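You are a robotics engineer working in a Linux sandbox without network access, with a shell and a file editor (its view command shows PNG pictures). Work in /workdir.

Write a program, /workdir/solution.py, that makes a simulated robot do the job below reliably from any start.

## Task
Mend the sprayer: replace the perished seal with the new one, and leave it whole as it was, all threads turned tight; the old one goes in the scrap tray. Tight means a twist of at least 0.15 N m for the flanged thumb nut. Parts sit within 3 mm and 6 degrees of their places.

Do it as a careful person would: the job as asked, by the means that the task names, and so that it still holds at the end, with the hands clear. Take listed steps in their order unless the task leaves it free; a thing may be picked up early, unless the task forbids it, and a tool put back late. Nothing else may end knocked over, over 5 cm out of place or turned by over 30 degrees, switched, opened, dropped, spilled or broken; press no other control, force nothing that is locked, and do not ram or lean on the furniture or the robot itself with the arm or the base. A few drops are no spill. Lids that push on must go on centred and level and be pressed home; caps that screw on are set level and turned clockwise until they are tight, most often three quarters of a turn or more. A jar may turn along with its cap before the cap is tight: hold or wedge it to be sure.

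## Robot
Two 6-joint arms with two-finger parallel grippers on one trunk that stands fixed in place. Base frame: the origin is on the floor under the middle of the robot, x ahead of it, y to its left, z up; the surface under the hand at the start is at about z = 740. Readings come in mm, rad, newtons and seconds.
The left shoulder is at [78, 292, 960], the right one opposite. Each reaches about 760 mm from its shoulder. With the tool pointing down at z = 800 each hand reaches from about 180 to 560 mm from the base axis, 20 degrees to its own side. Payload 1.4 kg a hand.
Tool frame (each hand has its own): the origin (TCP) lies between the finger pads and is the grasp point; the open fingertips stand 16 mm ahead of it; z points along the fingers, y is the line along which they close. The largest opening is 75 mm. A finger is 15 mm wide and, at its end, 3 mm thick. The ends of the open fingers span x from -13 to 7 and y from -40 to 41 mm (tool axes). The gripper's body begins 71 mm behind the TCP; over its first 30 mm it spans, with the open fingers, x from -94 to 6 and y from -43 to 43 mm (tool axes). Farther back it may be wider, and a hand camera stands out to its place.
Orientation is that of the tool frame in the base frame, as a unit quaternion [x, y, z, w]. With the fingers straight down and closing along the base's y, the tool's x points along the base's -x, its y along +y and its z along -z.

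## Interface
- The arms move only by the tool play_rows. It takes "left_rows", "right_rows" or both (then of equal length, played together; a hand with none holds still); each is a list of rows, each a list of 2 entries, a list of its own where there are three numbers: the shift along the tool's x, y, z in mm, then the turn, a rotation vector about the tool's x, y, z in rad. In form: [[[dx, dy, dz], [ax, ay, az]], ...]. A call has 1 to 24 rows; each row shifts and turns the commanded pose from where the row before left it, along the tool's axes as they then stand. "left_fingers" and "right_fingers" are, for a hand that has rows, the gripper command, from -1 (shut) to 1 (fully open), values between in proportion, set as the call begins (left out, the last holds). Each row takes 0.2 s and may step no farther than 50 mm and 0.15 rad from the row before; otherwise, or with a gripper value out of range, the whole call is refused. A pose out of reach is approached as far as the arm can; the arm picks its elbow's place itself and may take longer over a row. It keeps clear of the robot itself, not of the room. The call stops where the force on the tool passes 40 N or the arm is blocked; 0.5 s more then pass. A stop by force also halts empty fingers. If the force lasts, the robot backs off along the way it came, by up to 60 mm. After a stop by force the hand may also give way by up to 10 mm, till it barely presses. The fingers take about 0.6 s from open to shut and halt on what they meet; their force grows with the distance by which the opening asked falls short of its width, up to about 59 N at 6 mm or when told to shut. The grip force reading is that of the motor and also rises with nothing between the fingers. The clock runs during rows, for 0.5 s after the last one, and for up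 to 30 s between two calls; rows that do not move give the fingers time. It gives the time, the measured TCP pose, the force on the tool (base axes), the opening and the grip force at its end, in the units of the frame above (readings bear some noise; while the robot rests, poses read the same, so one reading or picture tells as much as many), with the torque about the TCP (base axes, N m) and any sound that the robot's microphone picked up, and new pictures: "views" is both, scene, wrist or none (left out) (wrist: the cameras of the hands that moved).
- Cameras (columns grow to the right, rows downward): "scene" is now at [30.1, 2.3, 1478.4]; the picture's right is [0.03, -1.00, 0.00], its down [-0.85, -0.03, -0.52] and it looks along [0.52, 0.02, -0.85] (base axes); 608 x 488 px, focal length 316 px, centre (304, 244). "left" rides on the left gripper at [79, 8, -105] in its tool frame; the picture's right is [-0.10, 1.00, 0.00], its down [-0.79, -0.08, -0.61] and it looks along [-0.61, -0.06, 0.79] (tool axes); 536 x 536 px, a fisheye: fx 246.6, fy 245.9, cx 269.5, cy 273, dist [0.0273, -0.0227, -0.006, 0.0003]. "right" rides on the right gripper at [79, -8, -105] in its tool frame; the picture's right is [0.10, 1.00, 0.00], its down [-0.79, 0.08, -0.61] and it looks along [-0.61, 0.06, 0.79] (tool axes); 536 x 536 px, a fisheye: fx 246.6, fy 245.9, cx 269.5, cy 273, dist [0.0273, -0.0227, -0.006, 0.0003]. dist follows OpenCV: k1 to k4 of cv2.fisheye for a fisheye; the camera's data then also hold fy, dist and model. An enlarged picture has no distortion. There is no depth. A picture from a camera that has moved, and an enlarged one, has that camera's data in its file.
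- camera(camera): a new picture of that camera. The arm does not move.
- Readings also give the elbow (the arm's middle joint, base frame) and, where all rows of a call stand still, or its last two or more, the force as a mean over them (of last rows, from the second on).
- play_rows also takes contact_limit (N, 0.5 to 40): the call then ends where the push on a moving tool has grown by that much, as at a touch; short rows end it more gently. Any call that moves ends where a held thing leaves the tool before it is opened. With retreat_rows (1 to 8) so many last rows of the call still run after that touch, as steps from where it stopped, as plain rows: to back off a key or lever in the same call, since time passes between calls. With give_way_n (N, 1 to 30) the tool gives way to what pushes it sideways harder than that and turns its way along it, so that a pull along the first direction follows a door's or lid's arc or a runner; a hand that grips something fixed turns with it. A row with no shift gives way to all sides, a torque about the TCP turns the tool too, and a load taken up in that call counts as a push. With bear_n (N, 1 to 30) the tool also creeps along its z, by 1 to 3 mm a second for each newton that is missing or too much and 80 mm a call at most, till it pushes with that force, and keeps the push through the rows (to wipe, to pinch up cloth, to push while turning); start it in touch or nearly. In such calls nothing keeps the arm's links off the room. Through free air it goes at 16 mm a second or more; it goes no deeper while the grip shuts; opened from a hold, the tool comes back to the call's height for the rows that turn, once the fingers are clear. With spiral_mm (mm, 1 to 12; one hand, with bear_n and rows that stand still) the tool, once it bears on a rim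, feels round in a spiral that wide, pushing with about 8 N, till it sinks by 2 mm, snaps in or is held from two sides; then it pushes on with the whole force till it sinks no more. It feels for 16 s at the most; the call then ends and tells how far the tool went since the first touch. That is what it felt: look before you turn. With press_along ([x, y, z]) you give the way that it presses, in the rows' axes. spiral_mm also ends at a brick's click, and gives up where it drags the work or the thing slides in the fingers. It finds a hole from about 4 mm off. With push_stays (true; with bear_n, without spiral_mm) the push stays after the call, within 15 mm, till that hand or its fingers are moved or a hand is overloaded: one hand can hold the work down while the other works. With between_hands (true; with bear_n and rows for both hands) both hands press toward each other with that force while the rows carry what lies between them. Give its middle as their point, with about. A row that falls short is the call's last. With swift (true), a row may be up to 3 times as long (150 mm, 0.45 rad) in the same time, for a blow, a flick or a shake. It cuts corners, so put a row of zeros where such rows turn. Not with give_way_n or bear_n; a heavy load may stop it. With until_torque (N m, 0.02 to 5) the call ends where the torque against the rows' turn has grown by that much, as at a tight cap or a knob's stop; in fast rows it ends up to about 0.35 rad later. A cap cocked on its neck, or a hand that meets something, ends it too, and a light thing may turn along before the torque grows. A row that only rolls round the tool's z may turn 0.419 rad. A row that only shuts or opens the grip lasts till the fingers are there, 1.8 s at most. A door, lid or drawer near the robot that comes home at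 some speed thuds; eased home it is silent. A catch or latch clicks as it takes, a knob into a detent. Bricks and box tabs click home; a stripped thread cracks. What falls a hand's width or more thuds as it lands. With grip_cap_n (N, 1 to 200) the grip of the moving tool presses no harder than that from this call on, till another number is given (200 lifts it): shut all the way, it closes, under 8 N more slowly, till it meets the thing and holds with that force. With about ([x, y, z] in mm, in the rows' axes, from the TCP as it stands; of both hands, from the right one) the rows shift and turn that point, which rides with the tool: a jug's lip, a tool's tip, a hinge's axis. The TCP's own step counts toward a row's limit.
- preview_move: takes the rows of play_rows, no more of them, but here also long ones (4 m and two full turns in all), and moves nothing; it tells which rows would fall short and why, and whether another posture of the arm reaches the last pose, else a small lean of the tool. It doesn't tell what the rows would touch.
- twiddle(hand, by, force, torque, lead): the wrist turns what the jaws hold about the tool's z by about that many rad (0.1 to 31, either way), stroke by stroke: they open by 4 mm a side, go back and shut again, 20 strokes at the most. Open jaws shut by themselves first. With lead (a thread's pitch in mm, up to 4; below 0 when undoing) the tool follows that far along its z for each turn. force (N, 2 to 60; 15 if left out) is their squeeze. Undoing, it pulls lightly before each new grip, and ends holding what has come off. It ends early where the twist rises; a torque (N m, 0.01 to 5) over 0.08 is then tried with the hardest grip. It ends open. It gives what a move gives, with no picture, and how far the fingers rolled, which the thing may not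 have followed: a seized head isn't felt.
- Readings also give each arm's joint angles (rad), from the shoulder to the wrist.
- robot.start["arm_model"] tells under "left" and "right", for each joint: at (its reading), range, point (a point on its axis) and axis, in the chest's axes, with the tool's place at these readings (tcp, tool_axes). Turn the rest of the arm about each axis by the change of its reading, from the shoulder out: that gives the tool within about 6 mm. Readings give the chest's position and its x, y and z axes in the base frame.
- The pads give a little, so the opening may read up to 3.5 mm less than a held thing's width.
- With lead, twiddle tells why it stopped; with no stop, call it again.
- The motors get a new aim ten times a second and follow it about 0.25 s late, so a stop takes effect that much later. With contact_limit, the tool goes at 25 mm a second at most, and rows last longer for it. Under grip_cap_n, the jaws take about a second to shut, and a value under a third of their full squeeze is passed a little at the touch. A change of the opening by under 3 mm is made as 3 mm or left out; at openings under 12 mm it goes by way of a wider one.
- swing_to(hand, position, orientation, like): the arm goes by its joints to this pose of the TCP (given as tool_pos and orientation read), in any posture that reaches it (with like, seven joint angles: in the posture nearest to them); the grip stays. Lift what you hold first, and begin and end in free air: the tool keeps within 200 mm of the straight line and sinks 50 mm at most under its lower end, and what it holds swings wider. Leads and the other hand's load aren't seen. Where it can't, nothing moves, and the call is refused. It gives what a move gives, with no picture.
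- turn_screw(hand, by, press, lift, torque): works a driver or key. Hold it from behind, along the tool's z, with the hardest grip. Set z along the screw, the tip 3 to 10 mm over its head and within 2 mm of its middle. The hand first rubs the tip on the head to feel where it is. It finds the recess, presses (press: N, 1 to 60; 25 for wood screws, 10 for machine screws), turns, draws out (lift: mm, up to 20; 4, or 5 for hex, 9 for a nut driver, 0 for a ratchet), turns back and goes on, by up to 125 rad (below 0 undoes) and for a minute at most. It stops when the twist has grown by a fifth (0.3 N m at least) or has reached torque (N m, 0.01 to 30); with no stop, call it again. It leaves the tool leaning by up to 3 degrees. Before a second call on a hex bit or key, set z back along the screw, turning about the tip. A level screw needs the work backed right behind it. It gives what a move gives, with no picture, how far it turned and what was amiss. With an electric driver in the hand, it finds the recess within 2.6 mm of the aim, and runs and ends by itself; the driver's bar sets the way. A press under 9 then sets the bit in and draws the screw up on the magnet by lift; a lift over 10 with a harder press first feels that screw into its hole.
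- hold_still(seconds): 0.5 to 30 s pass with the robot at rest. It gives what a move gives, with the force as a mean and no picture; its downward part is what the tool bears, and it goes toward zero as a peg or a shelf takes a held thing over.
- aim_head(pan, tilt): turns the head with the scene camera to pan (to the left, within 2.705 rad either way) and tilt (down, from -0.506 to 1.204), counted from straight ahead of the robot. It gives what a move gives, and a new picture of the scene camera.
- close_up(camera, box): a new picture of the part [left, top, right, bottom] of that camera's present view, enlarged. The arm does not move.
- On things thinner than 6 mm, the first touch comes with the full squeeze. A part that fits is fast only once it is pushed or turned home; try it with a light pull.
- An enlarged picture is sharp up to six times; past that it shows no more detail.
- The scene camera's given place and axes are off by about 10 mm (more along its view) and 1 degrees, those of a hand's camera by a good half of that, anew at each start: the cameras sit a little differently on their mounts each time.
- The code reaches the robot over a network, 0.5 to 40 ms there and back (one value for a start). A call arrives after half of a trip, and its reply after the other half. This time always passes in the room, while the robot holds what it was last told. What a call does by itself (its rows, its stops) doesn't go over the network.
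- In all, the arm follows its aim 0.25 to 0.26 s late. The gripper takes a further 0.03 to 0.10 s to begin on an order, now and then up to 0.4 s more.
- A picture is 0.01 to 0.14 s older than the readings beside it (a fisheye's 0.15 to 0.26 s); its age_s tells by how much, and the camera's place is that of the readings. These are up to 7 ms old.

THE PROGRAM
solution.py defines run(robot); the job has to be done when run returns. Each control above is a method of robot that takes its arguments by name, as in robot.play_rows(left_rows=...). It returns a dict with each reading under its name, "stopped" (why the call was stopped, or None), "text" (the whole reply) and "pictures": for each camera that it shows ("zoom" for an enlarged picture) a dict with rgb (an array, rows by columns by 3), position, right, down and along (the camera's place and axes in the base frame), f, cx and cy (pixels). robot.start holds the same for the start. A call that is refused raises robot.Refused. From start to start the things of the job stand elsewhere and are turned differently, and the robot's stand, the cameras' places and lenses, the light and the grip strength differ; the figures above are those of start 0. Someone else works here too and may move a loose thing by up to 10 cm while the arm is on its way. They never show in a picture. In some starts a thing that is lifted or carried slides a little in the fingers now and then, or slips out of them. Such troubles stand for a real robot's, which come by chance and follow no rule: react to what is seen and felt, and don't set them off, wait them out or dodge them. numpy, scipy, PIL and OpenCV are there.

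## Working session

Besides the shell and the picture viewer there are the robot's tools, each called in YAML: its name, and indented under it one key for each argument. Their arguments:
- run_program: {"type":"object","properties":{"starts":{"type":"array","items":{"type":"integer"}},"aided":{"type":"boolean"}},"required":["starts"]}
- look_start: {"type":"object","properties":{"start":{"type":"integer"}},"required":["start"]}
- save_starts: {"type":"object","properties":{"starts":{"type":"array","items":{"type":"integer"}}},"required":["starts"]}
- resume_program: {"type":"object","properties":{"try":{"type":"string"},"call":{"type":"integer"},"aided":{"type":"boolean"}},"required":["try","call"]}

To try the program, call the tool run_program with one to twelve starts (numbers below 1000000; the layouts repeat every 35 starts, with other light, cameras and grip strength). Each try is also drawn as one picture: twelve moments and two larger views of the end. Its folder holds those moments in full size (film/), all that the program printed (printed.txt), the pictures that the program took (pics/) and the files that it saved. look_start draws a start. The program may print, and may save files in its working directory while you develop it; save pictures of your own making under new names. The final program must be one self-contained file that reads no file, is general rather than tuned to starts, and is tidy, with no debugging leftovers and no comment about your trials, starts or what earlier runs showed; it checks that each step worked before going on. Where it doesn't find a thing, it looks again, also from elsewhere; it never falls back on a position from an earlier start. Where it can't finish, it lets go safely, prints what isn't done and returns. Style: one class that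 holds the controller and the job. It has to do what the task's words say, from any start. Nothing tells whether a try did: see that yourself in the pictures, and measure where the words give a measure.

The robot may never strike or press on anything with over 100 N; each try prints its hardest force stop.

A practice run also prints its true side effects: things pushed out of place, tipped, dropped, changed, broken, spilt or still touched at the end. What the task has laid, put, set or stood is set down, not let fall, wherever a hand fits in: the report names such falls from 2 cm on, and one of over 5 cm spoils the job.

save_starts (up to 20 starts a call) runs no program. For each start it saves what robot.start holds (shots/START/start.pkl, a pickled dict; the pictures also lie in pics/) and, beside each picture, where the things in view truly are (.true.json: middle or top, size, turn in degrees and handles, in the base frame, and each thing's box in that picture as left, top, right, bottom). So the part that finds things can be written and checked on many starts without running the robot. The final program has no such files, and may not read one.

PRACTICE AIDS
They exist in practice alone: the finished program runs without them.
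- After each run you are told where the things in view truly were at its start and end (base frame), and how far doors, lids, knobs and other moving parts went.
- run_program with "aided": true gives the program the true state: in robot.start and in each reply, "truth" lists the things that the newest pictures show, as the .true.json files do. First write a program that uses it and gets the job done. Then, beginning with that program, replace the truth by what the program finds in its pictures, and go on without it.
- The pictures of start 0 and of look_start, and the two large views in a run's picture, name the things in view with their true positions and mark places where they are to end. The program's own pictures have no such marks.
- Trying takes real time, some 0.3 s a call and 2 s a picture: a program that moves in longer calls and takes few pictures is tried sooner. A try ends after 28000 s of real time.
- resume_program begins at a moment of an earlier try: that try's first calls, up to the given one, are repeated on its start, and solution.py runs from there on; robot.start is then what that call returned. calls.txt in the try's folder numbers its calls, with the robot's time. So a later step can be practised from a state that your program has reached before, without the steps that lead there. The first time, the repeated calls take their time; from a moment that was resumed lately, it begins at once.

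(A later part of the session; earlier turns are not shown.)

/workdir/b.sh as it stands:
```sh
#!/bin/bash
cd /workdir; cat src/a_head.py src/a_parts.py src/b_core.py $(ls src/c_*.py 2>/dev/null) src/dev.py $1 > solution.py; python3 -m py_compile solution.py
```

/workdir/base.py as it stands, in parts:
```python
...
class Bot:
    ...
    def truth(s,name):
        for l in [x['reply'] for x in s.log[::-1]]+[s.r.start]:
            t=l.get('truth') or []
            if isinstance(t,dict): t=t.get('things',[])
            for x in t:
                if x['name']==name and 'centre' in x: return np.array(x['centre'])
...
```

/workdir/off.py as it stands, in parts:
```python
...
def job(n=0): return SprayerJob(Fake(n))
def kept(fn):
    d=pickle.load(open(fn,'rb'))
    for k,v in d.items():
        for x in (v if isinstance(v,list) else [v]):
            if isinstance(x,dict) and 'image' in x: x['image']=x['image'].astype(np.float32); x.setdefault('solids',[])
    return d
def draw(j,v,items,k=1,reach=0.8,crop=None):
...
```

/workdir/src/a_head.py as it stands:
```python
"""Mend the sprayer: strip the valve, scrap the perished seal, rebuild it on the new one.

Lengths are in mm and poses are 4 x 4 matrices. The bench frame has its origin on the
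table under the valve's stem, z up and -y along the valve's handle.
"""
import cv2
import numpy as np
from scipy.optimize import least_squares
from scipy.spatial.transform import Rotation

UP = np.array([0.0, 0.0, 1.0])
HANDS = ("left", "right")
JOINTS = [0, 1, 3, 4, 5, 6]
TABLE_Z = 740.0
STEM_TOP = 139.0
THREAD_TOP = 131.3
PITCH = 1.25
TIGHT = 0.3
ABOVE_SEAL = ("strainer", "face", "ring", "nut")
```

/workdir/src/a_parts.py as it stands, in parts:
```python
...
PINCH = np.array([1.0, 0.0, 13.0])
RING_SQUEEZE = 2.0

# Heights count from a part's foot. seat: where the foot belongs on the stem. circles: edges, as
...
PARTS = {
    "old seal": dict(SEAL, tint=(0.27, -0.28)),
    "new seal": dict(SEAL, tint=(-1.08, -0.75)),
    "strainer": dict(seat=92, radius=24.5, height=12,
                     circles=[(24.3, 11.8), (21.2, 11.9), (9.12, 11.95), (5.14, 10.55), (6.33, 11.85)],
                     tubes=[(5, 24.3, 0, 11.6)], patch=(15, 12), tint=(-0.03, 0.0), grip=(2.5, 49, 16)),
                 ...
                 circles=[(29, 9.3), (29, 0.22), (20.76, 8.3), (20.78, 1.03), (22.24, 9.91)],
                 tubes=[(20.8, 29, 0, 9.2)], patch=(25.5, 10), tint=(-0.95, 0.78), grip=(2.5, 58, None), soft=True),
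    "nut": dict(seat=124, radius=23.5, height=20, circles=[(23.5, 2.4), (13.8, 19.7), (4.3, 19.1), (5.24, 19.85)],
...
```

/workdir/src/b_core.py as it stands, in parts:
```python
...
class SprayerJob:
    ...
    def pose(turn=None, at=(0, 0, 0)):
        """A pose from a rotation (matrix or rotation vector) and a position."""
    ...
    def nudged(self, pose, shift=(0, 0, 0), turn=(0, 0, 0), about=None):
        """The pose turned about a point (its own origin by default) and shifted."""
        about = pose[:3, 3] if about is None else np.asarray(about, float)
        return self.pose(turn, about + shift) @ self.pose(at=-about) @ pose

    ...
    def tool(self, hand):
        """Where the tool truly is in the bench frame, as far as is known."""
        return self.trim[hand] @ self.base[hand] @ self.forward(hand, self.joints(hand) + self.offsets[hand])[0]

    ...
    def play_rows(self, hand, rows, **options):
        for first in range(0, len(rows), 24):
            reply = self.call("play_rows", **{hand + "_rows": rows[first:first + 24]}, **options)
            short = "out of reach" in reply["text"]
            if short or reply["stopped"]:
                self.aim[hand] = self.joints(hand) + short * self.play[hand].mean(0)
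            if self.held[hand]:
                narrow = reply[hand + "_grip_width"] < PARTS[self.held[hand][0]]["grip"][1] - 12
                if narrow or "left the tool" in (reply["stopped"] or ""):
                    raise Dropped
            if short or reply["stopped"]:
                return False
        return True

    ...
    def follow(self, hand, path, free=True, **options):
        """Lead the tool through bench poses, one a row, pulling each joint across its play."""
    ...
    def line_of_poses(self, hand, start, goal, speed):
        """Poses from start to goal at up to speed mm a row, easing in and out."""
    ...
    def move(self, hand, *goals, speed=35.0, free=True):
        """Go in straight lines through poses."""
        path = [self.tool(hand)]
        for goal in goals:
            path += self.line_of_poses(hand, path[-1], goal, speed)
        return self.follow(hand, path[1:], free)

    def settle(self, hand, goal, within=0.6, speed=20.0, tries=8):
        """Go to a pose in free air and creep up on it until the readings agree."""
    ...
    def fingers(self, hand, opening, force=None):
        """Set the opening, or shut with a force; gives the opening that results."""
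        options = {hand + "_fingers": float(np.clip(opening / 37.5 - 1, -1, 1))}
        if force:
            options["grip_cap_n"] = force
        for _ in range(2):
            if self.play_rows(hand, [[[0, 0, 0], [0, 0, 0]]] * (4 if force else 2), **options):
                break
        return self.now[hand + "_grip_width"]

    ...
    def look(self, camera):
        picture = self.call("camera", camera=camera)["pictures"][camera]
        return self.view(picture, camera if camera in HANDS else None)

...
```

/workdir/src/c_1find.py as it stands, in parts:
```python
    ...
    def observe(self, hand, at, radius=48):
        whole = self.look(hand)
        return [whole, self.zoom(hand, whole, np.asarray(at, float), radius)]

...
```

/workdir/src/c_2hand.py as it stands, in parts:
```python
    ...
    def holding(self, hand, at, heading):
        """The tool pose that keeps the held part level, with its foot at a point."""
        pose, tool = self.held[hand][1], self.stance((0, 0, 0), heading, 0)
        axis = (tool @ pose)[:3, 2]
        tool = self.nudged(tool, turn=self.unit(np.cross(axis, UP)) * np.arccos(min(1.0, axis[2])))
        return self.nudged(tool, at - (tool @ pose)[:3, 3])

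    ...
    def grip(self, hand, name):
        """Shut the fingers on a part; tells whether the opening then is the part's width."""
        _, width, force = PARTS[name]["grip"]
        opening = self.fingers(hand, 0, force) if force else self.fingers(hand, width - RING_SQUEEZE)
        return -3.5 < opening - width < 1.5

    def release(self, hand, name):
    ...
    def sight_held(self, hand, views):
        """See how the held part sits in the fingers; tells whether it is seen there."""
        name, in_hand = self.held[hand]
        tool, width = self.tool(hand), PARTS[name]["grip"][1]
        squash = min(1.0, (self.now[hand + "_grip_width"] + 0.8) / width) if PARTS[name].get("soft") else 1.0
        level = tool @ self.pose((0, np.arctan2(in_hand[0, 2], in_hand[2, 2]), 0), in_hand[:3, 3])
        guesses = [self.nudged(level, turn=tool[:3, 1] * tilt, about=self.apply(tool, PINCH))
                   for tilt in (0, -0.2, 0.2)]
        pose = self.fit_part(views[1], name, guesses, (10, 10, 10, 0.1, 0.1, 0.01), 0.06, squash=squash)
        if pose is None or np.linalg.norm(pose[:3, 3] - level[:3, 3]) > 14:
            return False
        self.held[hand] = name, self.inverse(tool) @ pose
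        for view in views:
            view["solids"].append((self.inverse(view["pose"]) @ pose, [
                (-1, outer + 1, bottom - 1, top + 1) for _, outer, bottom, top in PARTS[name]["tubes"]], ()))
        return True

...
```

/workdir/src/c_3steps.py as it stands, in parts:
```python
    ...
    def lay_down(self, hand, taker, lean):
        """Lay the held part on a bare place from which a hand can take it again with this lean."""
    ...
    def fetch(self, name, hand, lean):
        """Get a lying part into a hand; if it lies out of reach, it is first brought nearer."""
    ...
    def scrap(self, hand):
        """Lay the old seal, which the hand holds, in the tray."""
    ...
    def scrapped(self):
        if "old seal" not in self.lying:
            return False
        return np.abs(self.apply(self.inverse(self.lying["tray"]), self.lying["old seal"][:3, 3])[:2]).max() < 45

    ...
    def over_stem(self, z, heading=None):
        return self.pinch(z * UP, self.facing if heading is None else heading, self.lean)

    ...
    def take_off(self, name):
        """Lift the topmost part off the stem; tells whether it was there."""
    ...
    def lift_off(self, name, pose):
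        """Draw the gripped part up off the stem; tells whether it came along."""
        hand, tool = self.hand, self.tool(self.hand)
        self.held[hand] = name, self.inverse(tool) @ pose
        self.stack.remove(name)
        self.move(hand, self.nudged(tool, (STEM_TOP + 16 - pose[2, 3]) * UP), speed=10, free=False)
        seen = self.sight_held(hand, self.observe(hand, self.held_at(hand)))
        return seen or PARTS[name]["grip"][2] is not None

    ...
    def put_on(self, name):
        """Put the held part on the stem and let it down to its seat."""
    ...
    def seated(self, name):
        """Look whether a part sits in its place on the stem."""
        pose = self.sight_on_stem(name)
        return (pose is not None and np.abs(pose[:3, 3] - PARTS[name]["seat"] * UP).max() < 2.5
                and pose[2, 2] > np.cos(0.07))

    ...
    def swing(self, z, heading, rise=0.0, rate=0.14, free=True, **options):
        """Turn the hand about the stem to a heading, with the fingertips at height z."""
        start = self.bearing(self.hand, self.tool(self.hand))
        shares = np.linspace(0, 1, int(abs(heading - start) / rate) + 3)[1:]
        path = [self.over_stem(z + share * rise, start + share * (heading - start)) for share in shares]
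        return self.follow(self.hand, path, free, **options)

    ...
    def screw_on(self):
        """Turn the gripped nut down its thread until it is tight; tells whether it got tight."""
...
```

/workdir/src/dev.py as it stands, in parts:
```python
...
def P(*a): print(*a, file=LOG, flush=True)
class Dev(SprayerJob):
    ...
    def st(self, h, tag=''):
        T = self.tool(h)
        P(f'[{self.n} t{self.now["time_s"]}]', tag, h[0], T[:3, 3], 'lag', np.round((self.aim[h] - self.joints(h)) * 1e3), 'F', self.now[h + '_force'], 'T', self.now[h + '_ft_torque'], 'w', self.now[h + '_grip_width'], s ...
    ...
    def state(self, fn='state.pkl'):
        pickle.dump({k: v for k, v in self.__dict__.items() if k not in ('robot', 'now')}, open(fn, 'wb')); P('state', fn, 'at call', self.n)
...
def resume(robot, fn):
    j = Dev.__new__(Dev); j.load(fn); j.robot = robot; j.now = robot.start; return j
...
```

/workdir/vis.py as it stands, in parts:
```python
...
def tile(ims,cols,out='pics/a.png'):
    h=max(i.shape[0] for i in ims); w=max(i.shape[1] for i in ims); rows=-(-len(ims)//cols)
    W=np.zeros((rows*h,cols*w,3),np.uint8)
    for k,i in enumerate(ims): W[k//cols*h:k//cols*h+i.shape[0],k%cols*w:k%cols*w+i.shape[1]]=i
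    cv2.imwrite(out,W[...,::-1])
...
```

```bash
cd /workdir; cut -c1-230 runs/015_start14/dbg.txt
```

```text
[2-4 t5.1] find_stand -> True
[6-6 t5.1] spot . new seal [60.0, 240.0, 4.0] . . -> [-4.0, 206.3, 12.8]
[4-6 t5.1] search new seal -> [-4.0, 206.3, 12.8]
[8-8 t5.1] spot . tray [60.0, -80.0, 4.0] . . -> None
[9-9 t5.1] spot . tray [-100.0, -80.0, 4.0] . . -> None
[10-10 t5.1] spot . tray [60.0, -240.0, 4.0] . . -> [-5.7, -227.6, 15.1]
[6-10 t5.1] search tray -> [-5.7, -227.6, 15.1]
[12-14 t11.6] find_fingers left -> True
   [16] stand l True wide q0.87 [-8.54 -5.39  1.69 -1.77 -2.05  0.22] trim [-0.04  0.   -0.04]
   [19] stand l True  q0.89 [-0.41 -0.02 -0.01  0.13 -0.02 -0.08] trim [-0.22 -0.01 -0.01]
   [22] stand l True  q0.89 [ 0.44  1.87 -0.64  0.13  0.25  0.03] trim [ 0.08  0.55 -0.29]
[10-22 t22.1] calibrate left -> None
left 0.18 (np.float64(-2.140118363207516), np.float64(1.0598816367924848)) -0.540118363207515 {'new seal': array([ -3.99, 206.31,  12.8 ]), 'tray': array([  -5.7 , -227.57,   15.08])}
state st0022_unscrew.pkl at call 22
   [27] stand l True  q0.91 [-0.16 -0.4  -0.7   0.03 -0.02 -0.02] trim [ 0.04  0.05 -0.22]
   [30] stand l True  q0.89 [ 0.74 -1.07 -0.25 -0.16  0.04 -0.21] trim [ 0.71 -0.72 -0.36]
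   [34] stand l True  q0.84 [ 0.48  2.68 -0.08 -0.09 -0.15  0.25] trim [ 0.86  1.55 -0.35]
[37 t42.2] fingers 0 30 l [  0.75   1.26 147.4 ] lag [-0.  7. -2. -9. -2. -2.] F [-0.4, 1.7, 0.5] T [0.0, -0.05, 0.04] w 27.0 29.8
[38 t47.6] swing z131.0 to 1.06 at 1.06 True l [ -0.11   1.56 148.2 ] lag [ -3.  -2. -11.   6. -11.   5.] F [0.6, -0.7, -3.6] T [0.18, 0.18, -0.05] w 27.0 29.8
[42 t56.9] fingers 0 30 l [  0.01   0.51 149.63] lag [ 1.  4.  4. -8. -1. -4.] F [0.0, -0.7, 0.9] T [0.05, 0.11, 0.01] w 27.0 29.7
[44 t62.9] swing z131.6 to 1.06 at 1.06 True l [ -0.2    1.16 149.94] lag [-4. -3. -2. -4. -9.  6.] F [0.0, 0.7, -0.3] T [0.13, 0.21, -0.03] w 27.0 30.1
[48 t72.2] fingers 0 30 l [  0.19   0.72 150.89] lag [  1.   6.   4. -10.  -4.  -1.] F [0.7, -1.0, 0.6] T [0.03, 0.09, -0.02] w 26.8 31.0
[49 t77.5] swing z132.3 to 1.06 at 1.06 True l [  0.17   1.66 151.18] lag [ -2.  -1.   1.  -8. -10.   5.] F [-1.0, 1.1, -0.5] T [-0.03, -0.13, -0.03] w 26.5 30.1
[54 t87.8] fingers 0 30 l [  0.78   1.38 149.49] lag [ 1.  1. 11. -9.  2.  3.] F [1.4, -0.9, 1.5] T [0.05, 0.23, 0.02] w 26.5 30.5
[55 t93.1] swing z132.9 to 1.06 at 1.06 True l [  0.03   1.06 150.16] lag [ -3.  -5.   3.  -8. -10.   8.] F [0.1, -0.2, 0.2] T [0.13, 0.25, -0.01] w 26.5 30.6
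[61 t103.8] fingers 0 30 l [  0.55   1.47 149.8 ] lag [-1. 10. 11. -7. -5. -2.] F [0.7, -0.2, 1.1] T [0.01, 0.07, 0.02] w 26.5 30.6
[62 t109.2] swing z133.5 to 1.06 at 1.06 True l [  0.19   0.67 150.7 ] lag [ -2.  -1.  12. -14.  -6.   6.] F [-0.2, 0.5, -0.1] T [-0.06, -0.21, -0.01] w 26.5 31.0
[67 t119.3] fingers 0 30 l [  0.37   1.45 149.94] lag [-1.  0. 11. -9. -1. -0.] F [0.3, 1.1, -0.1] T [-0.03, 0.05, 0.03] w 26.5 29.9
[68 t124.6] swing z134.2 to 1.06 at 1.06 True l [  0.08   1.17 150.58] lag [ -4.  -4.   1.  -5. -11.   5.] F [1.2, -0.5, -1.3] T [0.25, 0.29, -0.02] w 26.5 30.0
[72 t133.9] fingers 0 30 l [  0.6    1.2  152.48] lag [  2.   2.   8. -13.  -5.   0.] F [0.8, -0.4, -0.3] T [-0.01, 0.0, 0.0] w 26.8 30.5
[73 t139.3] swing z134.8 to 1.06 at 1.06 True l [ -0.32   0.4  152.77] lag [ -6.   1.   8. -14. -10.   3.] F [0.6, -0.2, 0.0] T [0.21, 0.19, -0.02] w 26.8 29.8
[77 t148.6] fingers 0 30 l [  1.11   2.22 152.68] lag [  1.   2.  15. -13.   1.  -3.] F [-0.4, -0.5, 0.8] T [0.03, 0.03, 0.0] w 27.0 30.4
[78 t153.9] swing z135.5 to 1.06 at 1.06 True l [ -0.15   1.15 153.04] lag [ -2.  -3.  10. -15.  -8.   8.] F [0.4, 0.1, 1.1] T [0.14, 0.15, -0.02] w 27.0 30.1
[84 t164.7] fingers 0 30 l [  0.6    1.45 152.29] lag [ -1.   2.  17. -13.  -2.  -3.] F [-1.4, -0.5, 0.1] T [0.0, 0.0, -0.02] w 27.0 30.4
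[85 t170.2] swing z136.1 to 1.06 at 1.06 True l [  0.23   1.68 153.05] lag [ -3.  -5.  11. -15. -13.   5.] F [-0.3, 0.4, -1.0] T [0.17, 0.21, -0.03] w 27.0 29.9
[88 t178.7] fingers 0 30 l [  0.84   1.47 153.67] lag [  0.  -4.  14. -17.  -7.  -2.] F [-1.9, 0.3, -0.1] T [0.0, 0.01, 0.01] w 27.0 30.1
[89 t184.1] swing z136.7 to 1.06 at 1.06 True l [ -0.44   0.74 154.2 ] lag [ -5.  -9.  19. -23. -10.   4.] F [-0.2, 0.6, -0.4] T [0.09, 0.15, -0.04] w 27.0 30.5
[89-91 t186.5] comes_away -> False
[95 t195.8] fingers 0 30 l [  0.62   1.62 154.32] lag [ -1. -10.  21. -18.  -2.  -0.] F [0.2, -0.7, -0.1] T [-0.03, 0.01, 0.0] w 27.0 31.0
[96 t201.1] swing z137.4 to 1.06 at 1.06 True l [ -0.34   0.89 155.07] lag [ -3.  -4.  13. -16.  -7.   5.] F [0.0, -0.5, 0.6] T [0.14, 0.23, -0.05] w 27.0 30.2
[96-98 t203.5] comes_away -> False
[101 t212.1] fingers 0 30 l [  0.47   1.32 154.88] lag [ -1.  -2.  11. -12.  -9.  -5.] F [0.6, -1.0, -0.2] T [0.02, 0.0, 0.0] w 27.0 30.3
[103 t218.1] swing z138.0 to 1.06 at 1.06 True l [  0.18   0.9  155.12] lag [ -3.  -1.  16. -18.  -9.   2.] F [-0.2, 1.7, 2.9] T [0.1, 0.04, 0.01] w 27.0 30.6
[103-104 t219.6] comes_away -> True
   [107] fit nut q0.92 (array([ -0.38,   3.4 , 150.27]), array([1.12, 0.55])) guess [  0.08   0.46 150.68] true [0.0, 0.0, 151.0] tilt 1 yaw -54.0
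[104-107 t221.2] lift_off nut . -> True
[22-108 t224.6] unscrew -> None
[112-117 t235.4] lower left . . -> -1.8
[111-119 t238.2] set_down left [-105.0, 0.0, 0.0] -1.48 -> True
   [121] fit nut q0.89 (array([-107.42,    0.02,   -3.47]), array([ 0.39, -0.04])) guess [-106.8     2.7    -1.51] true [-108.0, 2.0, 0.0] tilt 0 yaw 161.0
state st0121_take_off.pkl at call 121
   [125] fit ring q0.87 (array([  1.5 ,   2.46, 112.99]), array([0.1 , 0.02])) guess [  0.   0. 114.] true [0.0, 0.0, 114.0] tilt 0 yaw -90.0
   [125] stand l True  q0.85 [-1.5  -2.48  1.06 -0.05 -0.01 -0.02] trim [-0.56 -0.7   0.49]
[121-125 t244.9] sight_on_stem ring -> [-0.0, -0.0, 114.0]
[128 t250.2] fingers 56.0 None l [ -2.     0.52 130.82] lag [ -2.   5.  19. -18.   5.  -5.] F [1.5, -0.8, 2.6] T [-0.03, -0.03, 0.02] w 57.0 6.6
  STOPPED 129 play_rows stopped in row 8 (left hand): the held thing left the tool; the commanded pose is now the measured one
Traceback (most recent call last):
  File "solution.py", line 1265, in run
    j.take_off(name); j.lay_down(h,h,j.lean)
    ~~~~~~~~~~^^^^^^
  File "solution.py", line 1246, in g
    t=time.process_time(); n=self.n; r=f(self,*a,**k)
                                       ~^^^^^^^^^^^^^
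  File "solution.py", line 1069, in take_off
    if self.lift_off(name, pose):
       ~~~~~~~~~~~~~^^^^^^^^^^^^
  File "solution.py", line 1246, in g
    t=time.process_time(); n=self.n; r=f(self,*a,**k)
                                       ~^^^^^^^^^^^^^
  File "solution.py", line 1078, in lift_off
    self.move(hand, self.nudged(tool, (STEM_TOP + 16 - pose[2, 3]) * UP), speed=10, free=False)
    ~~~~~~~~~^^^^^^^^^^^^^^^^^^^^^^^^^^^^^^^^^^^^^^^^^^^^^^^^^^^^^^^^^^^^^^^^^^^^^^^^^^^^^^^^^^
  File "solution.py", line 290, in move
    return self.follow(hand, path[1:], free)
           ~~~~~~~~~~~^^^^^^^^^^^^^^^^^^^^^^
  File "solution.py", line 257, in follow
    if not self.play_rows(hand, rows, **options):
           ~~~~~~~~~~~~~~^^^^^^^^^^^^^^^^^^^^^^^
  File "solution.py", line 231, in play_rows
    raise Dropped
<run_path>.Dropped

state state.pkl at call 129
```

View /workdir/runs/015_start14/film.png

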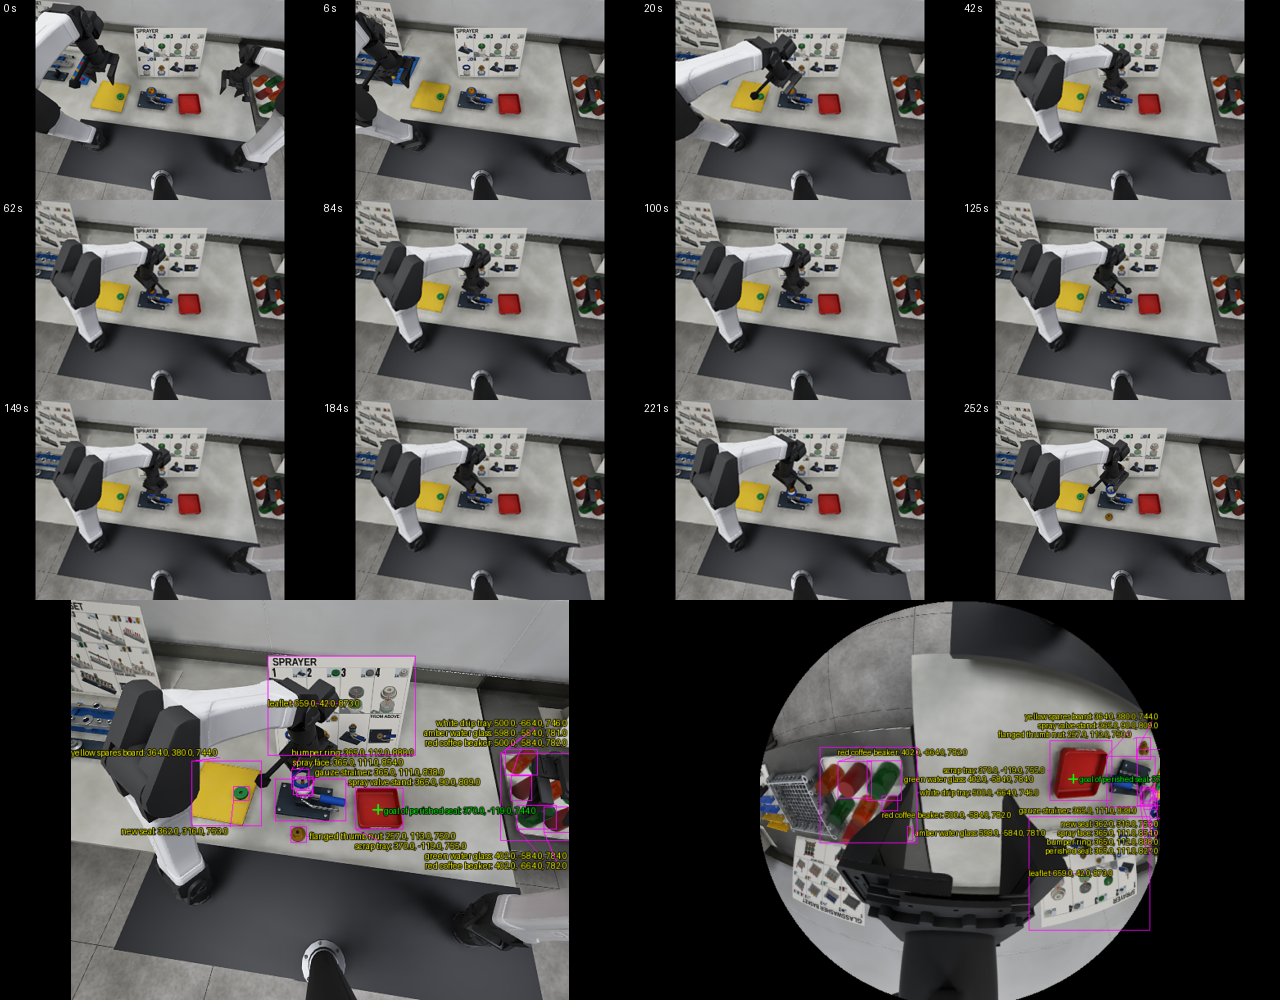

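```bash
cd /workdir && python3 - <<'EOF'
p='src/b_core.py'; s=open(p).read()
s=s.replace('''            if self.held[hand]:
                narrow = reply[hand + "_grip_width"] < PARTS[self.held[hand][0]]["grip"][1] - 12
                if narrow or "left the tool" in (reply["stopped"] or ""):
                    raise Dropped
''','''            if self.held[hand] and reply[hand + "_grip_width"] < PARTS[self.held[hand][0]]["grip"][1] - 12:
                raise Dropped
''')
s=s.replace('''        """Go in straight lines through poses."""
        path = [self.tool(hand)]
        for goal in goals:
            path += self.line_of_poses(hand, path[-1], goal, speed)
        return self.follow(hand, path[1:], free)
''','''        """Go in straight lines through poses; a grip that merely slackens is no reason to stop."""
        for _ in range(3):
            path = [self.tool(hand)]
            for goal in goals:
                path += self.line_of_poses(hand, path[-1], goal, speed)
            if self.follow(hand, path[1:], free):
                return True
            if "left the tool" not in (self.now["stopped"] or ""):
                break
            self.play_rows(hand, [STILL] * 2)
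        return False
''')
s=s.replace("[[[0, 0, 0], [0, 0, 0]]] * (4","[STILL] * (4")
open(p,'w').write(s)
p='src/a_head.py'; s=open(p).read()
s=s.replace('HANDS = (','STILL = [[0, 0, 0], [0, 0, 0]]\nHANDS = (')
open(p,'w').write(s)
EOF
cat > e11.py <<'EOF'
def run(robot):
    j=resume(robot,'/workdir/runs/015_start14/state.pkl'); h=j.hand
    try:
        j.move(h,j.holding(h,155*UP,j.facing),speed=10); j.st(h)
        j.put_on('ring'); j.st(h); j.seated('ring')
        for name in ('ring','face','strainer'):
            j.take_off(name); j.lay_down(h,h,j.lean)
        j.take_off('old seal'); j.scrap(h); P('scrapped',j.scrapped())
        for name in ('new seal','strainer','face','ring'):
            j.fetch(name,h,j.lean); j.put_on(name); assert j.seated(name)
        j.fetch('nut',h,j.lean); j.put_on('nut'); j.screw_on(); j.seated('nut')
    except Exception:
        P(traceback.format_exc())
    j.state()
EOF
./b.sh e11.py
```

```text
(no output)
```

resume_program:
  try: "runs/015_start14"
  call: 129
  aided: true

```text
start 14: the program ran to its end; ended at 403 s after 135 calls; force stops 0; side effects: none; picture: runs/016_start14/film.png
truly, at the start (base frame, mm): new seal middle [362.0, 316.0, 753.0], turned -51.0 degrees; gauze strainer middle [365.0, 111.0, 838.0], turned -90.0 degrees; spray face middle [365.0, 111.0, 854.0], turned -90.0 degrees; bumper ring middle [365.0, 111.0, 859.0], turned -90.0 degrees; flanged thumb nut middle [365.0, 111.0, 874.0], turned -90.0 degrees; perished seal middle [365.0, 111.0, 827.0], turned -90.0 degrees; scrap tray top [370.0, -119.0, 744.0], turned 98.0 degrees; scrap tray middle [370.0, -119.0, 755.0], turned -82.0 degrees; yellow spares board middle [364.0, 380.0, 744.0], turned -93.0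 degrees; green water glass middle [402.0, -584.0, 784.0], turned 90.0 degrees; red coffee beaker middle [500.0, -584.0, 782.0], turned 90.0 degrees; spray valve stand middle [365.0, 90.0, 809.0], turned -90.0 degrees; amber water glass middle [598.0, -584.0, 781.0], turned 90.0 degrees; red coffee beaker middle [402.0, -664.0, 782.0], turned 90.0 degrees; white drip tray middle [500.0, -664.0, 746.0], turned -90.0 degrees; wash jet middle [452.0, 600.0, 763.0], turned 90.0 degrees
truly, at the end (base frame, mm): new seal middle [362.0, 316.0, 753.0], turned -51.0 degrees; gauze strainer middle [365.0, 111.0, 838.0], turned -90.0 degrees; spray face middle [365.0, 111.0, 854.0], turned -90.0 degrees; bumper ring middle [364.0, 112.0, 859.0], turned -86.0 degrees; flanged thumb nut middle [257.0, 113.0, 750.0], turned 161.0 degrees; perished seal middle [365.0, 111.0, 827.0], turned -90.0 degrees; scrap tray top [370.0, -119.0, 744.0], turned 98.0 degrees; spray valve stand middle [365.0, 90.0, 809.0], turned -90.0 degrees; scrap tray middle [370.0, -119.0, 755.0], turned -82.0 degrees; yellow spares board middle [364.0, 380.0, 744.0], turned -93.0 degrees; wash jet middle [452.0, 600.0, 763.0], turned 90.0 degrees; drive jet middle [452.0, 660.0, 763.0], turned 90.0 degrees; wash jet middle [514.0, 600.0, 763.0], turned 90.0 degrees; leaflet middle [659.0, 42.0, 873.0], turned -81.0 degrees; drive jet middle [514.0, 660.0, 763.0], turned 90.0 degrees; wash jet middle [576.0, 600.0, 763.0], turned 90.0 degrees
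```

```bash
cd /workdir; cut -c1-230 runs/016_start14/dbg.txt
```

```text
[130 t253.3]  l [ -2.81   0.69 165.35] lag [ -0. -14. -10.  10.   7.   6.] F [0.7, 0.2, -0.5] T [0.0, -0.02, 0.02] w 56.0 1.1
state st0130_put_on.pkl at call 130
   [133] fit ring q0.89 (array([ -1.25,   0.07, 153.45]), array([-0.09,  0.3 ])) guess [ -1.52   0.59 156.92] true [-1.0, 1.0, 153.0] tilt 0 yaw -89.0
   [133] stand l True  q0.86 [ 1.3  -0.14 -2.    0.09  0.06  0.04] trim [ 0.5  -0.92 -0.96]
   [139] fit ring q0.92 (array([ -1.26,   0.1 , 128.21]), array([ 0.27, -0.21])) guess [ -0.98   0.15 127.49] true [-2.0, 2.0, 129.0] tilt 0 yaw -89.0
   [139] stand l True  q0.85 [ 0.23  1.18  0.53  0.06  0.06 -0.02] trim [ 0.57  0.19 -0.34]
[130-145 t266.1] thread_on -> True
[145-148 t268.6] lower left . -> -0.6
[130-148 t268.6] put_on ring -> None
[148 t268.6]  l [ -2.08   1.26 134.4 ] lag [ 2.  0. -7.  1.  3.  0.] F [-1.3, 0.9, -0.1] T [-0.02, 0.01, 0.02] w 57.0 5.6
   [152] fit ring q0.85 (array([  0.25,   0.58, 113.65]), array([0.22, 0.11])) guess [  0.   0. 114.] true [-1.0, 1.0, 114.0] tilt 0 yaw -89.0
   [152] stand l True  q0.77 [ 0.14 -1.03 -0.32 -0.04 -0.04  0.03] trim [ 0.74 -0.82 -0.82]
[148-152 t271.0] sight_on_stem ring -> [0.0, 0.0, 113.3]
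[148-152 t271.0] seated ring -> True
state st0152_take_off.pkl at call 152
   [155] fit ring q0.83 (array([  0.21,   0.03, 112.68]), array([0.3 , 0.08])) guess [  0.   0. 114.] true [-1.0, 1.0, 114.0] tilt 0 yaw -89.0
   [155] stand l True  q0.77 [ 0.13 -0.48  0.68 -0.02 -0.02 -0.02] trim [ 0.85 -1.16 -0.35]
[152-155 t272.5] sight_on_stem ring -> [0.0, 0.0, 113.4]
[160 t278.9] fingers 56.0 None l [ -0.9    0.49 133.2 ] lag [-0. -2. -8.  3.  0.  2.] F [0.6, -0.9, 0.5] T [-0.01, -0.01, 0.0] w 56.8 6.4
  STOPPED 161 play_rows stopped in row 7 (left hand): the held thing left the tool; the commanded pose is now the measured one
   [165] fit ring q0.15 None guess [  1.12  -0.41 155.18] true [-1.0, 1.0, 114.0] tilt 0 yaw -84.0
[160-165 t282.8] lift_off ring . -> False
   [169] fit ring q0.83 (array([  0.51,  -0.56, 113.3 ]), array([0.15, 0.17])) guess [  0.   0. 114.] true [-1.0, 1.0, 114.0] tilt 0 yaw -84.0
   [169] stand l True  q0.78 [-0.56  0.34  0.91 -0.02 -0.03  0.  ] trim [ 0.39 -0.87  0.31]
[165-169 t285.9] sight_on_stem ring -> [-0.2, 0.1, 114.2]
[172 t290.8] fingers 56.0 None l [ -1.6    0.51 132.23] lag [-1.  6. 10. -9.  2. -3.] F [1.1, -1.0, 4.0] T [0.05, 0.03, 0.0] w 57.0 6.4
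  STOPPED 173 play_rows stopped in row 7 (left hand): the held thing left the tool; the commanded pose is now the measured one
   [177] fit ring q0.20 None guess [  0.39  -0.25 155.65] true [0.0, 0.0, 114.0] tilt 0 yaw -91.0
[172-177 t294.8] lift_off ring . -> False
   [181] fit ring q0.86 (array([  0.37,   0.01, 112.84]), array([ 0.26, -0.12])) guess [  0.   0. 114.] true [0.0, 0.0, 114.0] tilt 0 yaw -91.0
   [181] stand l True  q0.82 [-0.51  0.09  1.25 -0.08 -0.05 -0.  ] trim [-0.03 -0.77  1.2 ]
[177-181 t297.5] sight_on_stem ring -> [-0.0, 0.1, 114.1]
[184 t303.1] fingers 56.0 None l [ -0.72   0.54 133.99] lag [-2. 11.  6. -5.  0. -3.] F [0.2, 0.3, 3.5] T [-0.01, 0.0, 0.03] w 57.0 7.0
  STOPPED 185 play_rows stopped in row 7 (left hand): the held thing left the tool; the commanded pose is now the measured one
   [189] fit ring q0.97 (array([  1.46,   0.08, 143.11]), array([-2.25, -7.28])) guess [  0.33  -0.36 154.43] true [-1.0, 0.0, 116.0] tilt 4 yaw -86.0
[184-189 t307.0] lift_off ring . -> True
[152-189 t307.0] take_off ring -> True
[210-218 t324.4] lower left . . -> -9.5
[209-220 t327.2] set_down left [-85.0, 120.0, 0.0] -0.44 -> True
   [222] fit ring q0.02 None guess [-87.27 120.39  -8.34] true [-1.0, 1.0, 114.0] tilt 0 yaw -86.0
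[225-225 t331.2] spot . ring [60.0, -80.0, 4.0] . . -> None
[227-227 t334.5] spot . ring [-100.0, 80.0, 4.0] . . -> None
[229-229 t337.1] spot . ring [-100.0, 240.0, 4.0] . . -> None
[231-231 t340.1] spot . ring [60.0, 80.0, 4.0] . . -> None
[233-233 t342.6] spot . ring [60.0, 240.0, 4.0] . . -> None
[235-235 t346.8] spot . ring [-100.0, -80.0, 4.0] . . -> None
[237-237 t349.1] spot . ring [60.0, -80.0, 4.0] . . -> None
[240-240 t355.3] spot . ring [-100.0, 400.0, 4.0] . . -> None
[242-242 t357.4] spot . ring [60.0, 400.0, 4.0] . . -> None
[245-247 t366.0] find_fingers right -> True
   [249] stand r False wide q0.83 [0. 0. 0. 0. 0. 0.] trim [0. 0. 0.]
   [252] stand r False wide q0.83 [0. 0. 0. 0. 0. 0.] trim [0. 0. 0.]
   [255] stand r False wide q0.80 [0. 0. 0. 0. 0. 0.] trim [0. 0. 0.]
   [258] stand r False wide q0.81 [0. 0. 0. 0. 0. 0.] trim [0. 0. 0.]
   [261] stand r False wide q0.81 [0. 0. 0. 0. 0. 0.] trim [0. 0. 0.]
   [264] stand r False wide q0.77 [0. 0. 0. 0. 0. 0.] trim [0. 0. 0.]
Traceback (most recent call last):
  File "solution.py", line 1270, in run
    j.take_off(name); j.lay_down(h,h,j.lean)
                      ~~~~~~~~~~^^^^^^^^^^^^
  File "solution.py", line 989, in lay_down
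    self.check_lying(hand, name)
    ~~~~~~~~~~~~~~~~^^^^^^^^^^^^
  File "solution.py", line 997, in check_lying
    self.lying[name] = self.search(name) if pose is None else pose
                       ~~~~~~~~~~~^^^^^^
  File "solution.py", line 1251, in g
    t=time.process_time(); n=self.n; r=f(self,*a,**k)
                                       ~^^^^^^^^^^^^^
  File "solution.py", line 705, in search
    self.use(hand)
    ~~~~~~~~^^^^^^
  File "solution.py", line 786, in use
    self.calibrate(hand)
    ~~~~~~~~~~~~~~^^^^^^
  File "solution.py", line 1251, in g
    t=time.process_time(); n=self.n; r=f(self,*a,**k)
                                       ~^^^^^^^^^^^^^
  File "solution.py", line 902, in calibrate
    raise Unfinished(f"the {hand} hand's camera could not be calibrated")
<run_path>.Unfinished: the right hand's camera could not be calibrated

state state.pkl at call 264
```

```bash
cd /workdir && cat > t29.py <<'EOF'
from off import *
j=job(14); ims=[]
for fn in ('0133','0139','0189'):
    d=kept(f'runs/016_start14/k/{fn}_obs.pkl'); v=d['views'][1]
    print(fn,'w',2*(v['solids'][0][2][1][0][1]-0.5))
    ims.append(np.clip(v['image'],0,255).astype(np.uint8))
for fn in ('0249','0255','0261'):
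    d=kept(f'runs/016_start14/k/{fn}_obs.pkl'); v=d['views'][0]; ims.append(draw(j,v,[(j.stand_shape,np.eye(4))],1)); print(d['stack'])
tile(ims,3)
EOF
python3 t29.py
```

```text
0133 w 56.0
0139 w 57.0
0189 w 55.8
['old seal', 'strainer', 'face']
['old seal', 'strainer', 'face']
['old seal', 'strainer', 'face']
```

View /workdir/pics/a.png

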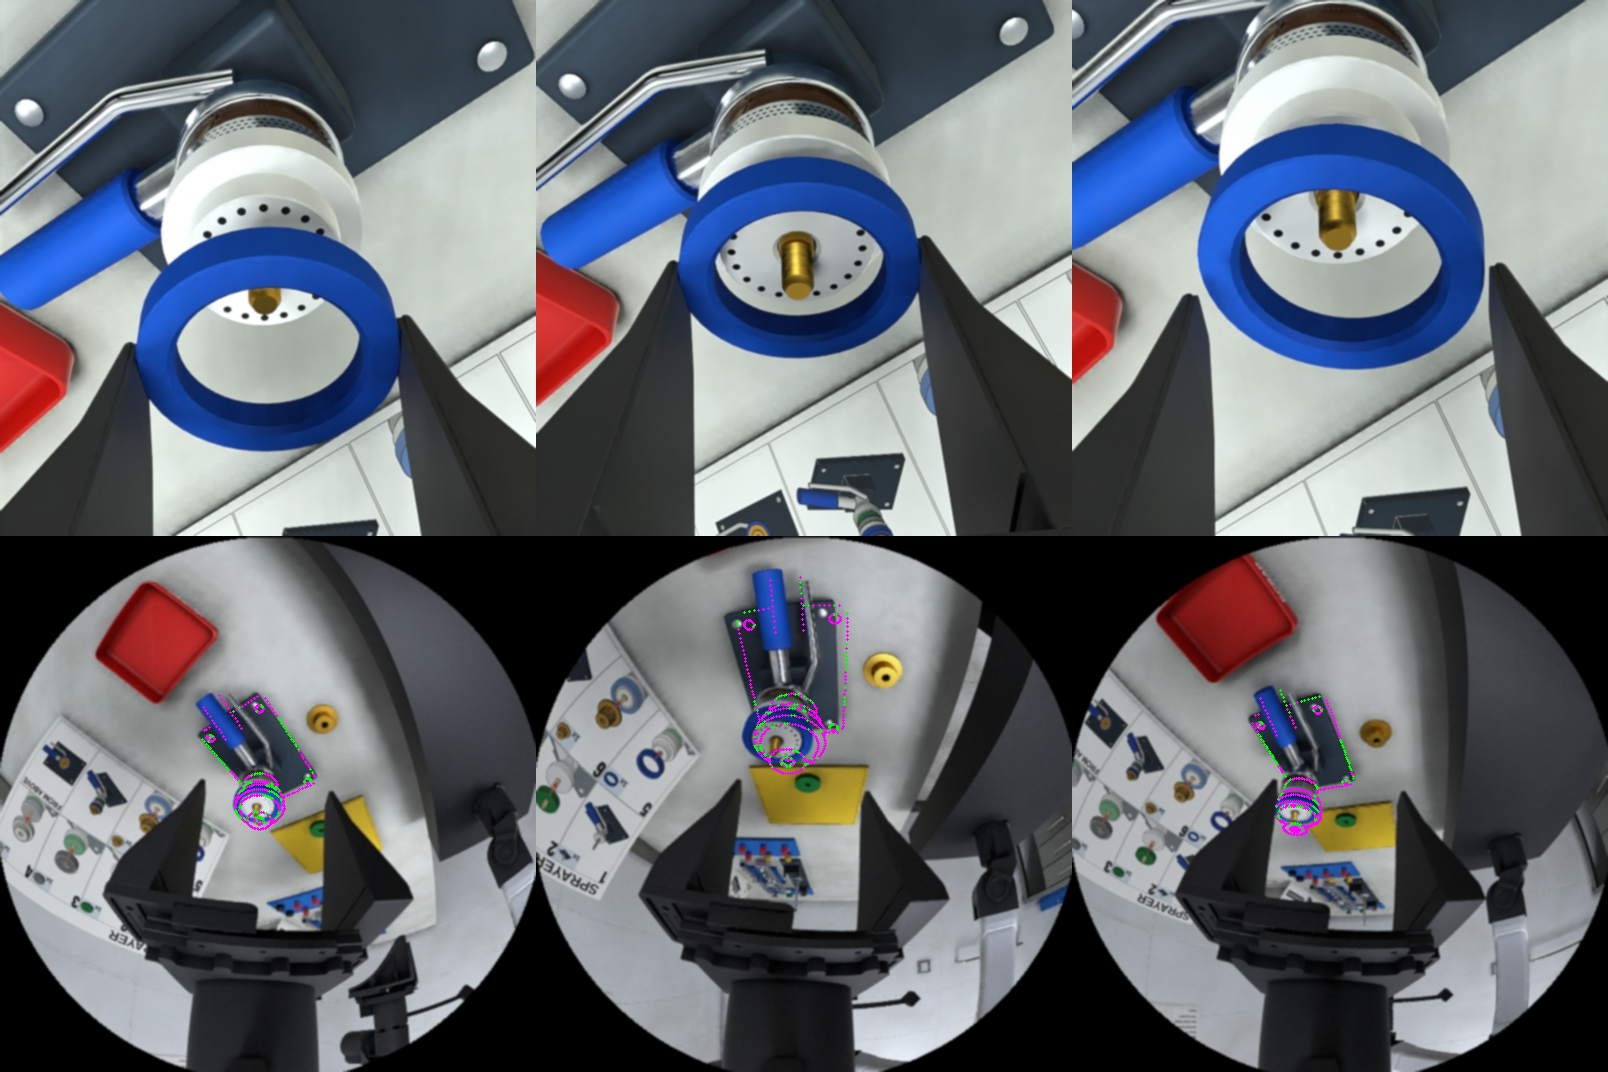

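```bash
cd /workdir && python3 - <<'EOF'
p='src/a_parts.py'; s=open(p).read()
s=s.replace("RING_SQUEEZE = 2.0\n","").replace("grip=(2.5, 58, None), soft=True)","grip=(2.5, 58, 10), soft=True, shut=50)")
open(p,'w').write(s)
p='src/c_2hand.py'; s=open(p).read()
s=s.replace('''        opening = self.fingers(hand, 0, force) if force else self.fingers(hand, width - RING_SQUEEZE)
        return -3.5 < opening - width < 1.5
''','''        shut = PARTS[name].get("shut", 0)
        return (shut or width) - 3.5 < self.fingers(hand, shut, force) < width + 1.5
''')
s=s.replace("np.linalg.norm(pose[:3, 3] - level[:3, 3]) > 14","np.linalg.norm(pose[:3, 3] - level[:3, 3]) > 10")
open(p,'w').write(s)
p='src/c_3steps.py'; s=open(p).read()
s=s.replace('''return seen or PARTS[name]["grip"][2] is not None''','''return seen or name != "ring"''')
open(p,'w').write(s)
EOF
cat > e12.py <<'EOF'
_mv=Dev.move
def run(robot):
    j=resume(robot,'/workdir/runs/016_start14/st0152_take_off.pkl'); h=j.hand
    try:
        for k in range(2):
            j.take_off('ring'); j.st(h)
            for z in (150,142,137,132,128):
                j.move(h,j.holding(h,z*UP,j.facing),speed=6); j.st(h,str(z))
            j.put_on('ring'); j.st(h); j.seated('ring')
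        j.take_off('ring'); j.lay_down(h,h,j.lean)
        j.fetch('ring',h,j.lean); j.st(h); j.put_on('ring'); j.st(h); j.seated('ring')
        j.fetch('nut',h,j.lean); j.put_on('nut'); j.screw_on(); j.seated('nut')
    except Exception:
        P(traceback.format_exc())
    j.state()
EOF
./b.sh e12.py; sed -n '21,25p' runs/016_start14/calls.txt; sed -n '150,153p' runs/016_start14/calls.txt
```

```text
21 22.1 s camera
22 22.1 s close_up
23 23.7 s play_rows
24 26.2 s play_rows
25 27.2 s play_rows
150 271.0 s play_rows
151 271.1 s camera
152 271.1 s close_up
153 272.5 s play_rows
```

resume_program:
  try: "runs/016_start14"
  call: 152
  aided: true

```text
start 14: the program ran to its end; ended at 286 s after 17 calls; force stops 0; side effects: none; picture: runs/017_start14/film.png
truly, at the start (base frame, mm): new seal middle [362.0, 316.0, 753.0], turned -51.0 degrees; gauze strainer middle [365.0, 111.0, 838.0], turned -90.0 degrees; spray face middle [365.0, 111.0, 854.0], turned -90.0 degrees; bumper ring middle [365.0, 111.0, 859.0], turned -90.0 degrees; flanged thumb nut middle [365.0, 111.0, 874.0], turned -90.0 degrees; perished seal middle [365.0, 111.0, 827.0], turned -90.0 degrees; scrap tray top [370.0, -119.0, 744.0], turned 98.0 degrees; scrap tray middle [370.0, -119.0, 755.0], turned -82.0 degrees; yellow spares board middle [364.0, 380.0, 744.0], turned -93.0 degrees; green water glass middle [402.0, -584.0, 784.0], turned 90.0 degrees; red coffee beaker middle [500.0, -584.0, 782.0], turned 90.0 degrees; spray valve stand middle [365.0, 90.0, 809.0], turned -90.0 degrees; amber water glass middle [598.0, -584.0, 781.0], turned 90.0 degrees; red coffee beaker middle [402.0, -664.0, 782.0], turned 90.0 degrees; white drip tray middle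 [500.0, -664.0, 746.0], turned -90.0 degrees; wash jet middle [452.0, 600.0, 763.0], turned 90.0 degrees
truly, at the end (base frame, mm): new seal middle [362.0, 316.0, 753.0], turned -51.0 degrees; gauze strainer middle [365.0, 111.0, 838.0], turned -90.0 degrees; spray face middle [365.0, 111.0, 854.0], turned -90.0 degrees; bumper ring middle [370.0, 110.0, 865.0], turned -90.0 degrees; flanged thumb nut middle [257.0, 113.0, 750.0], turned 161.0 degrees; perished seal middle [365.0, 111.0, 827.0], turned -90.0 degrees; scrap tray top [370.0, -119.0, 744.0], turned 98.0 degrees; spray valve stand middle [365.0, 90.0, 809.0], turned -90.0 degrees; scrap tray middle [370.0, -119.0, 755.0], turned -82.0 degrees; green water glass middle [402.0, -584.0, 784.0], turned 90.0 degrees; leaflet middle [659.0, 42.0, 873.0], turned -81.0 degrees; yellow spares board middle [364.0, 380.0, 744.0], turned -93.0 degrees; red coffee beaker middle [402.0, -664.0, 782.0], turned 90.0 degrees; red coffee beaker middle [500.0, -584.0, 782.0], turned 90.0 degrees; amber water glass middle [598.0, -584.0, 781.0], turned 90.0 degrees; white drip tray middle [500.0, -664.0, 746.0], turned -90.0 degrees
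```

```bash
cd /workdir; cut -c1-200 runs/017_start14/dbg.txt | grep -v "^state\|sight_on_stem"
```

```text
   [155] fit ring q0.84 (array([  0.24,  -0.14, 113.12]), array([0.1 , 0.16])) guess [  0.   0. 114.] true [-1.0, 1.0, 114.0] tilt 0 yaw -89.0
   [155] stand l True  q0.75 [ 0.26 -0.36  0.27  0.    0.02 -0.  ] trim [ 0.96 -1.09 -0.64]
[160 t279.3] fingers 50 10 l [ -0.83   0.38 132.59] lag [ -0. -12.   3.  -0.  -0.  -2.] F [2.3, -1.1, -1.3] T [0.02, 0.03, -0.05] w 56.5 13.6
  STOPPED 161 play_rows stopped in row 9 (left hand): the held thing left the tool; the commanded pose is now the measured one
   [165] fit ring q0.23 None guess [ -0.1   -0.   154.38] true [5.0, -1.0, 120.0] tilt 17 yaw -90.0
[160-165 t283.0] lift_off ring . -> False
   [169] fit ring q0.32 None guess [  0.   0. 114.] true [5.0, -1.0, 120.0] tilt 17 yaw -90.0
   [169] stand l True  q0.73 [-0.57  0.5   1.26 -0.07 -0.08 -0.02] trim [ 0.47 -0.68  0.27]
[152-169 t285.7] take_off ring -> False
[169 t285.7]  l [ -2.2    1.59 162.3 ] lag [-1. 10.  6. -7. -3.  0.] F [-0.4, 0.6, 0.6] T [0.01, 0.04, 0.0] w 75.0 0.0
Traceback (most recent call last):
  File "solution.py", line 1270, in run
    j.move(h,j.holding(h,z*UP,j.facing),speed=6); j.st(h,str(z))
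             ~~~~~~~~~^^^^^^^^^^^^^^^^^
  File "solution.py", line 794, in holding
    pose, tool = self.held[hand][1], self.stance((0, 0, 0), heading, 0)
                 ~~~~~~~~~~~~~~~^^^
TypeError: 'NoneType' object is not subscriptable
```

```bash
cd /workdir && python3 - <<'EOF'
p='src/b_core.py'; s=open(p).read()
s=s.replace('''< PARTS[self.held[hand][0]]["grip"][1] - 12:''','''< PARTS[self.held[hand][0]]["grip"][1] / 2:''')
open(p,'w').write(s)
EOF
cat > e12.py <<'EOF'
def run(robot):
    j=resume(robot,'/workdir/runs/016_start14/st0152_take_off.pkl'); h=j.hand
    def T(tag): j.st(h,tag); t=j.truth['bumper ring']; P('      ring',j.tr('ring'),'below tcp %.1f'%(j.tool(h)[2,3]-(t['centre'][2]-745)))
    try:
        for shut,cap in ((0,8),(0,25),(0,3),(0,14),(56.7,10),(0,5)):
            j.fingers(h,75); j.settle(h,j.over_stem(108),1,10); P('=====',shut,cap)
            j.fingers(h,shut,cap); t0=j.tool(h)
            for dz in (20,26,32,42):
                j.move(h,j.nudged(t0,dz*UP),speed=6,free=False); j.st(h,f'up {dz}')
            j.observe(h,150*UP); T('top')
            for dz in (32,26,20):
                j.move(h,j.nudged(t0,dz*UP),speed=6,free=False); j.st(h,f'down {dz}')
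            j.move(h,j.nudged(t0,3*UP),speed=6,free=False); j.fingers(h,75); j.look(h); T('released')
            if j.truth['bumper ring']['tilt']>2:
                j.settle(h,j.over_stem(116),1,10); j.fingers(h,59); j.fingers(h,75); j.swing(116,j.facing+1.4); j.fingers(h,59); j.fingers(h,75); j.swing(116,j.facing); j.look(h); T('centred')
    except Exception:
        P(traceback.format_exc())
    j.state()
EOF
./b.sh e12.py
```

```text
(no output)
```

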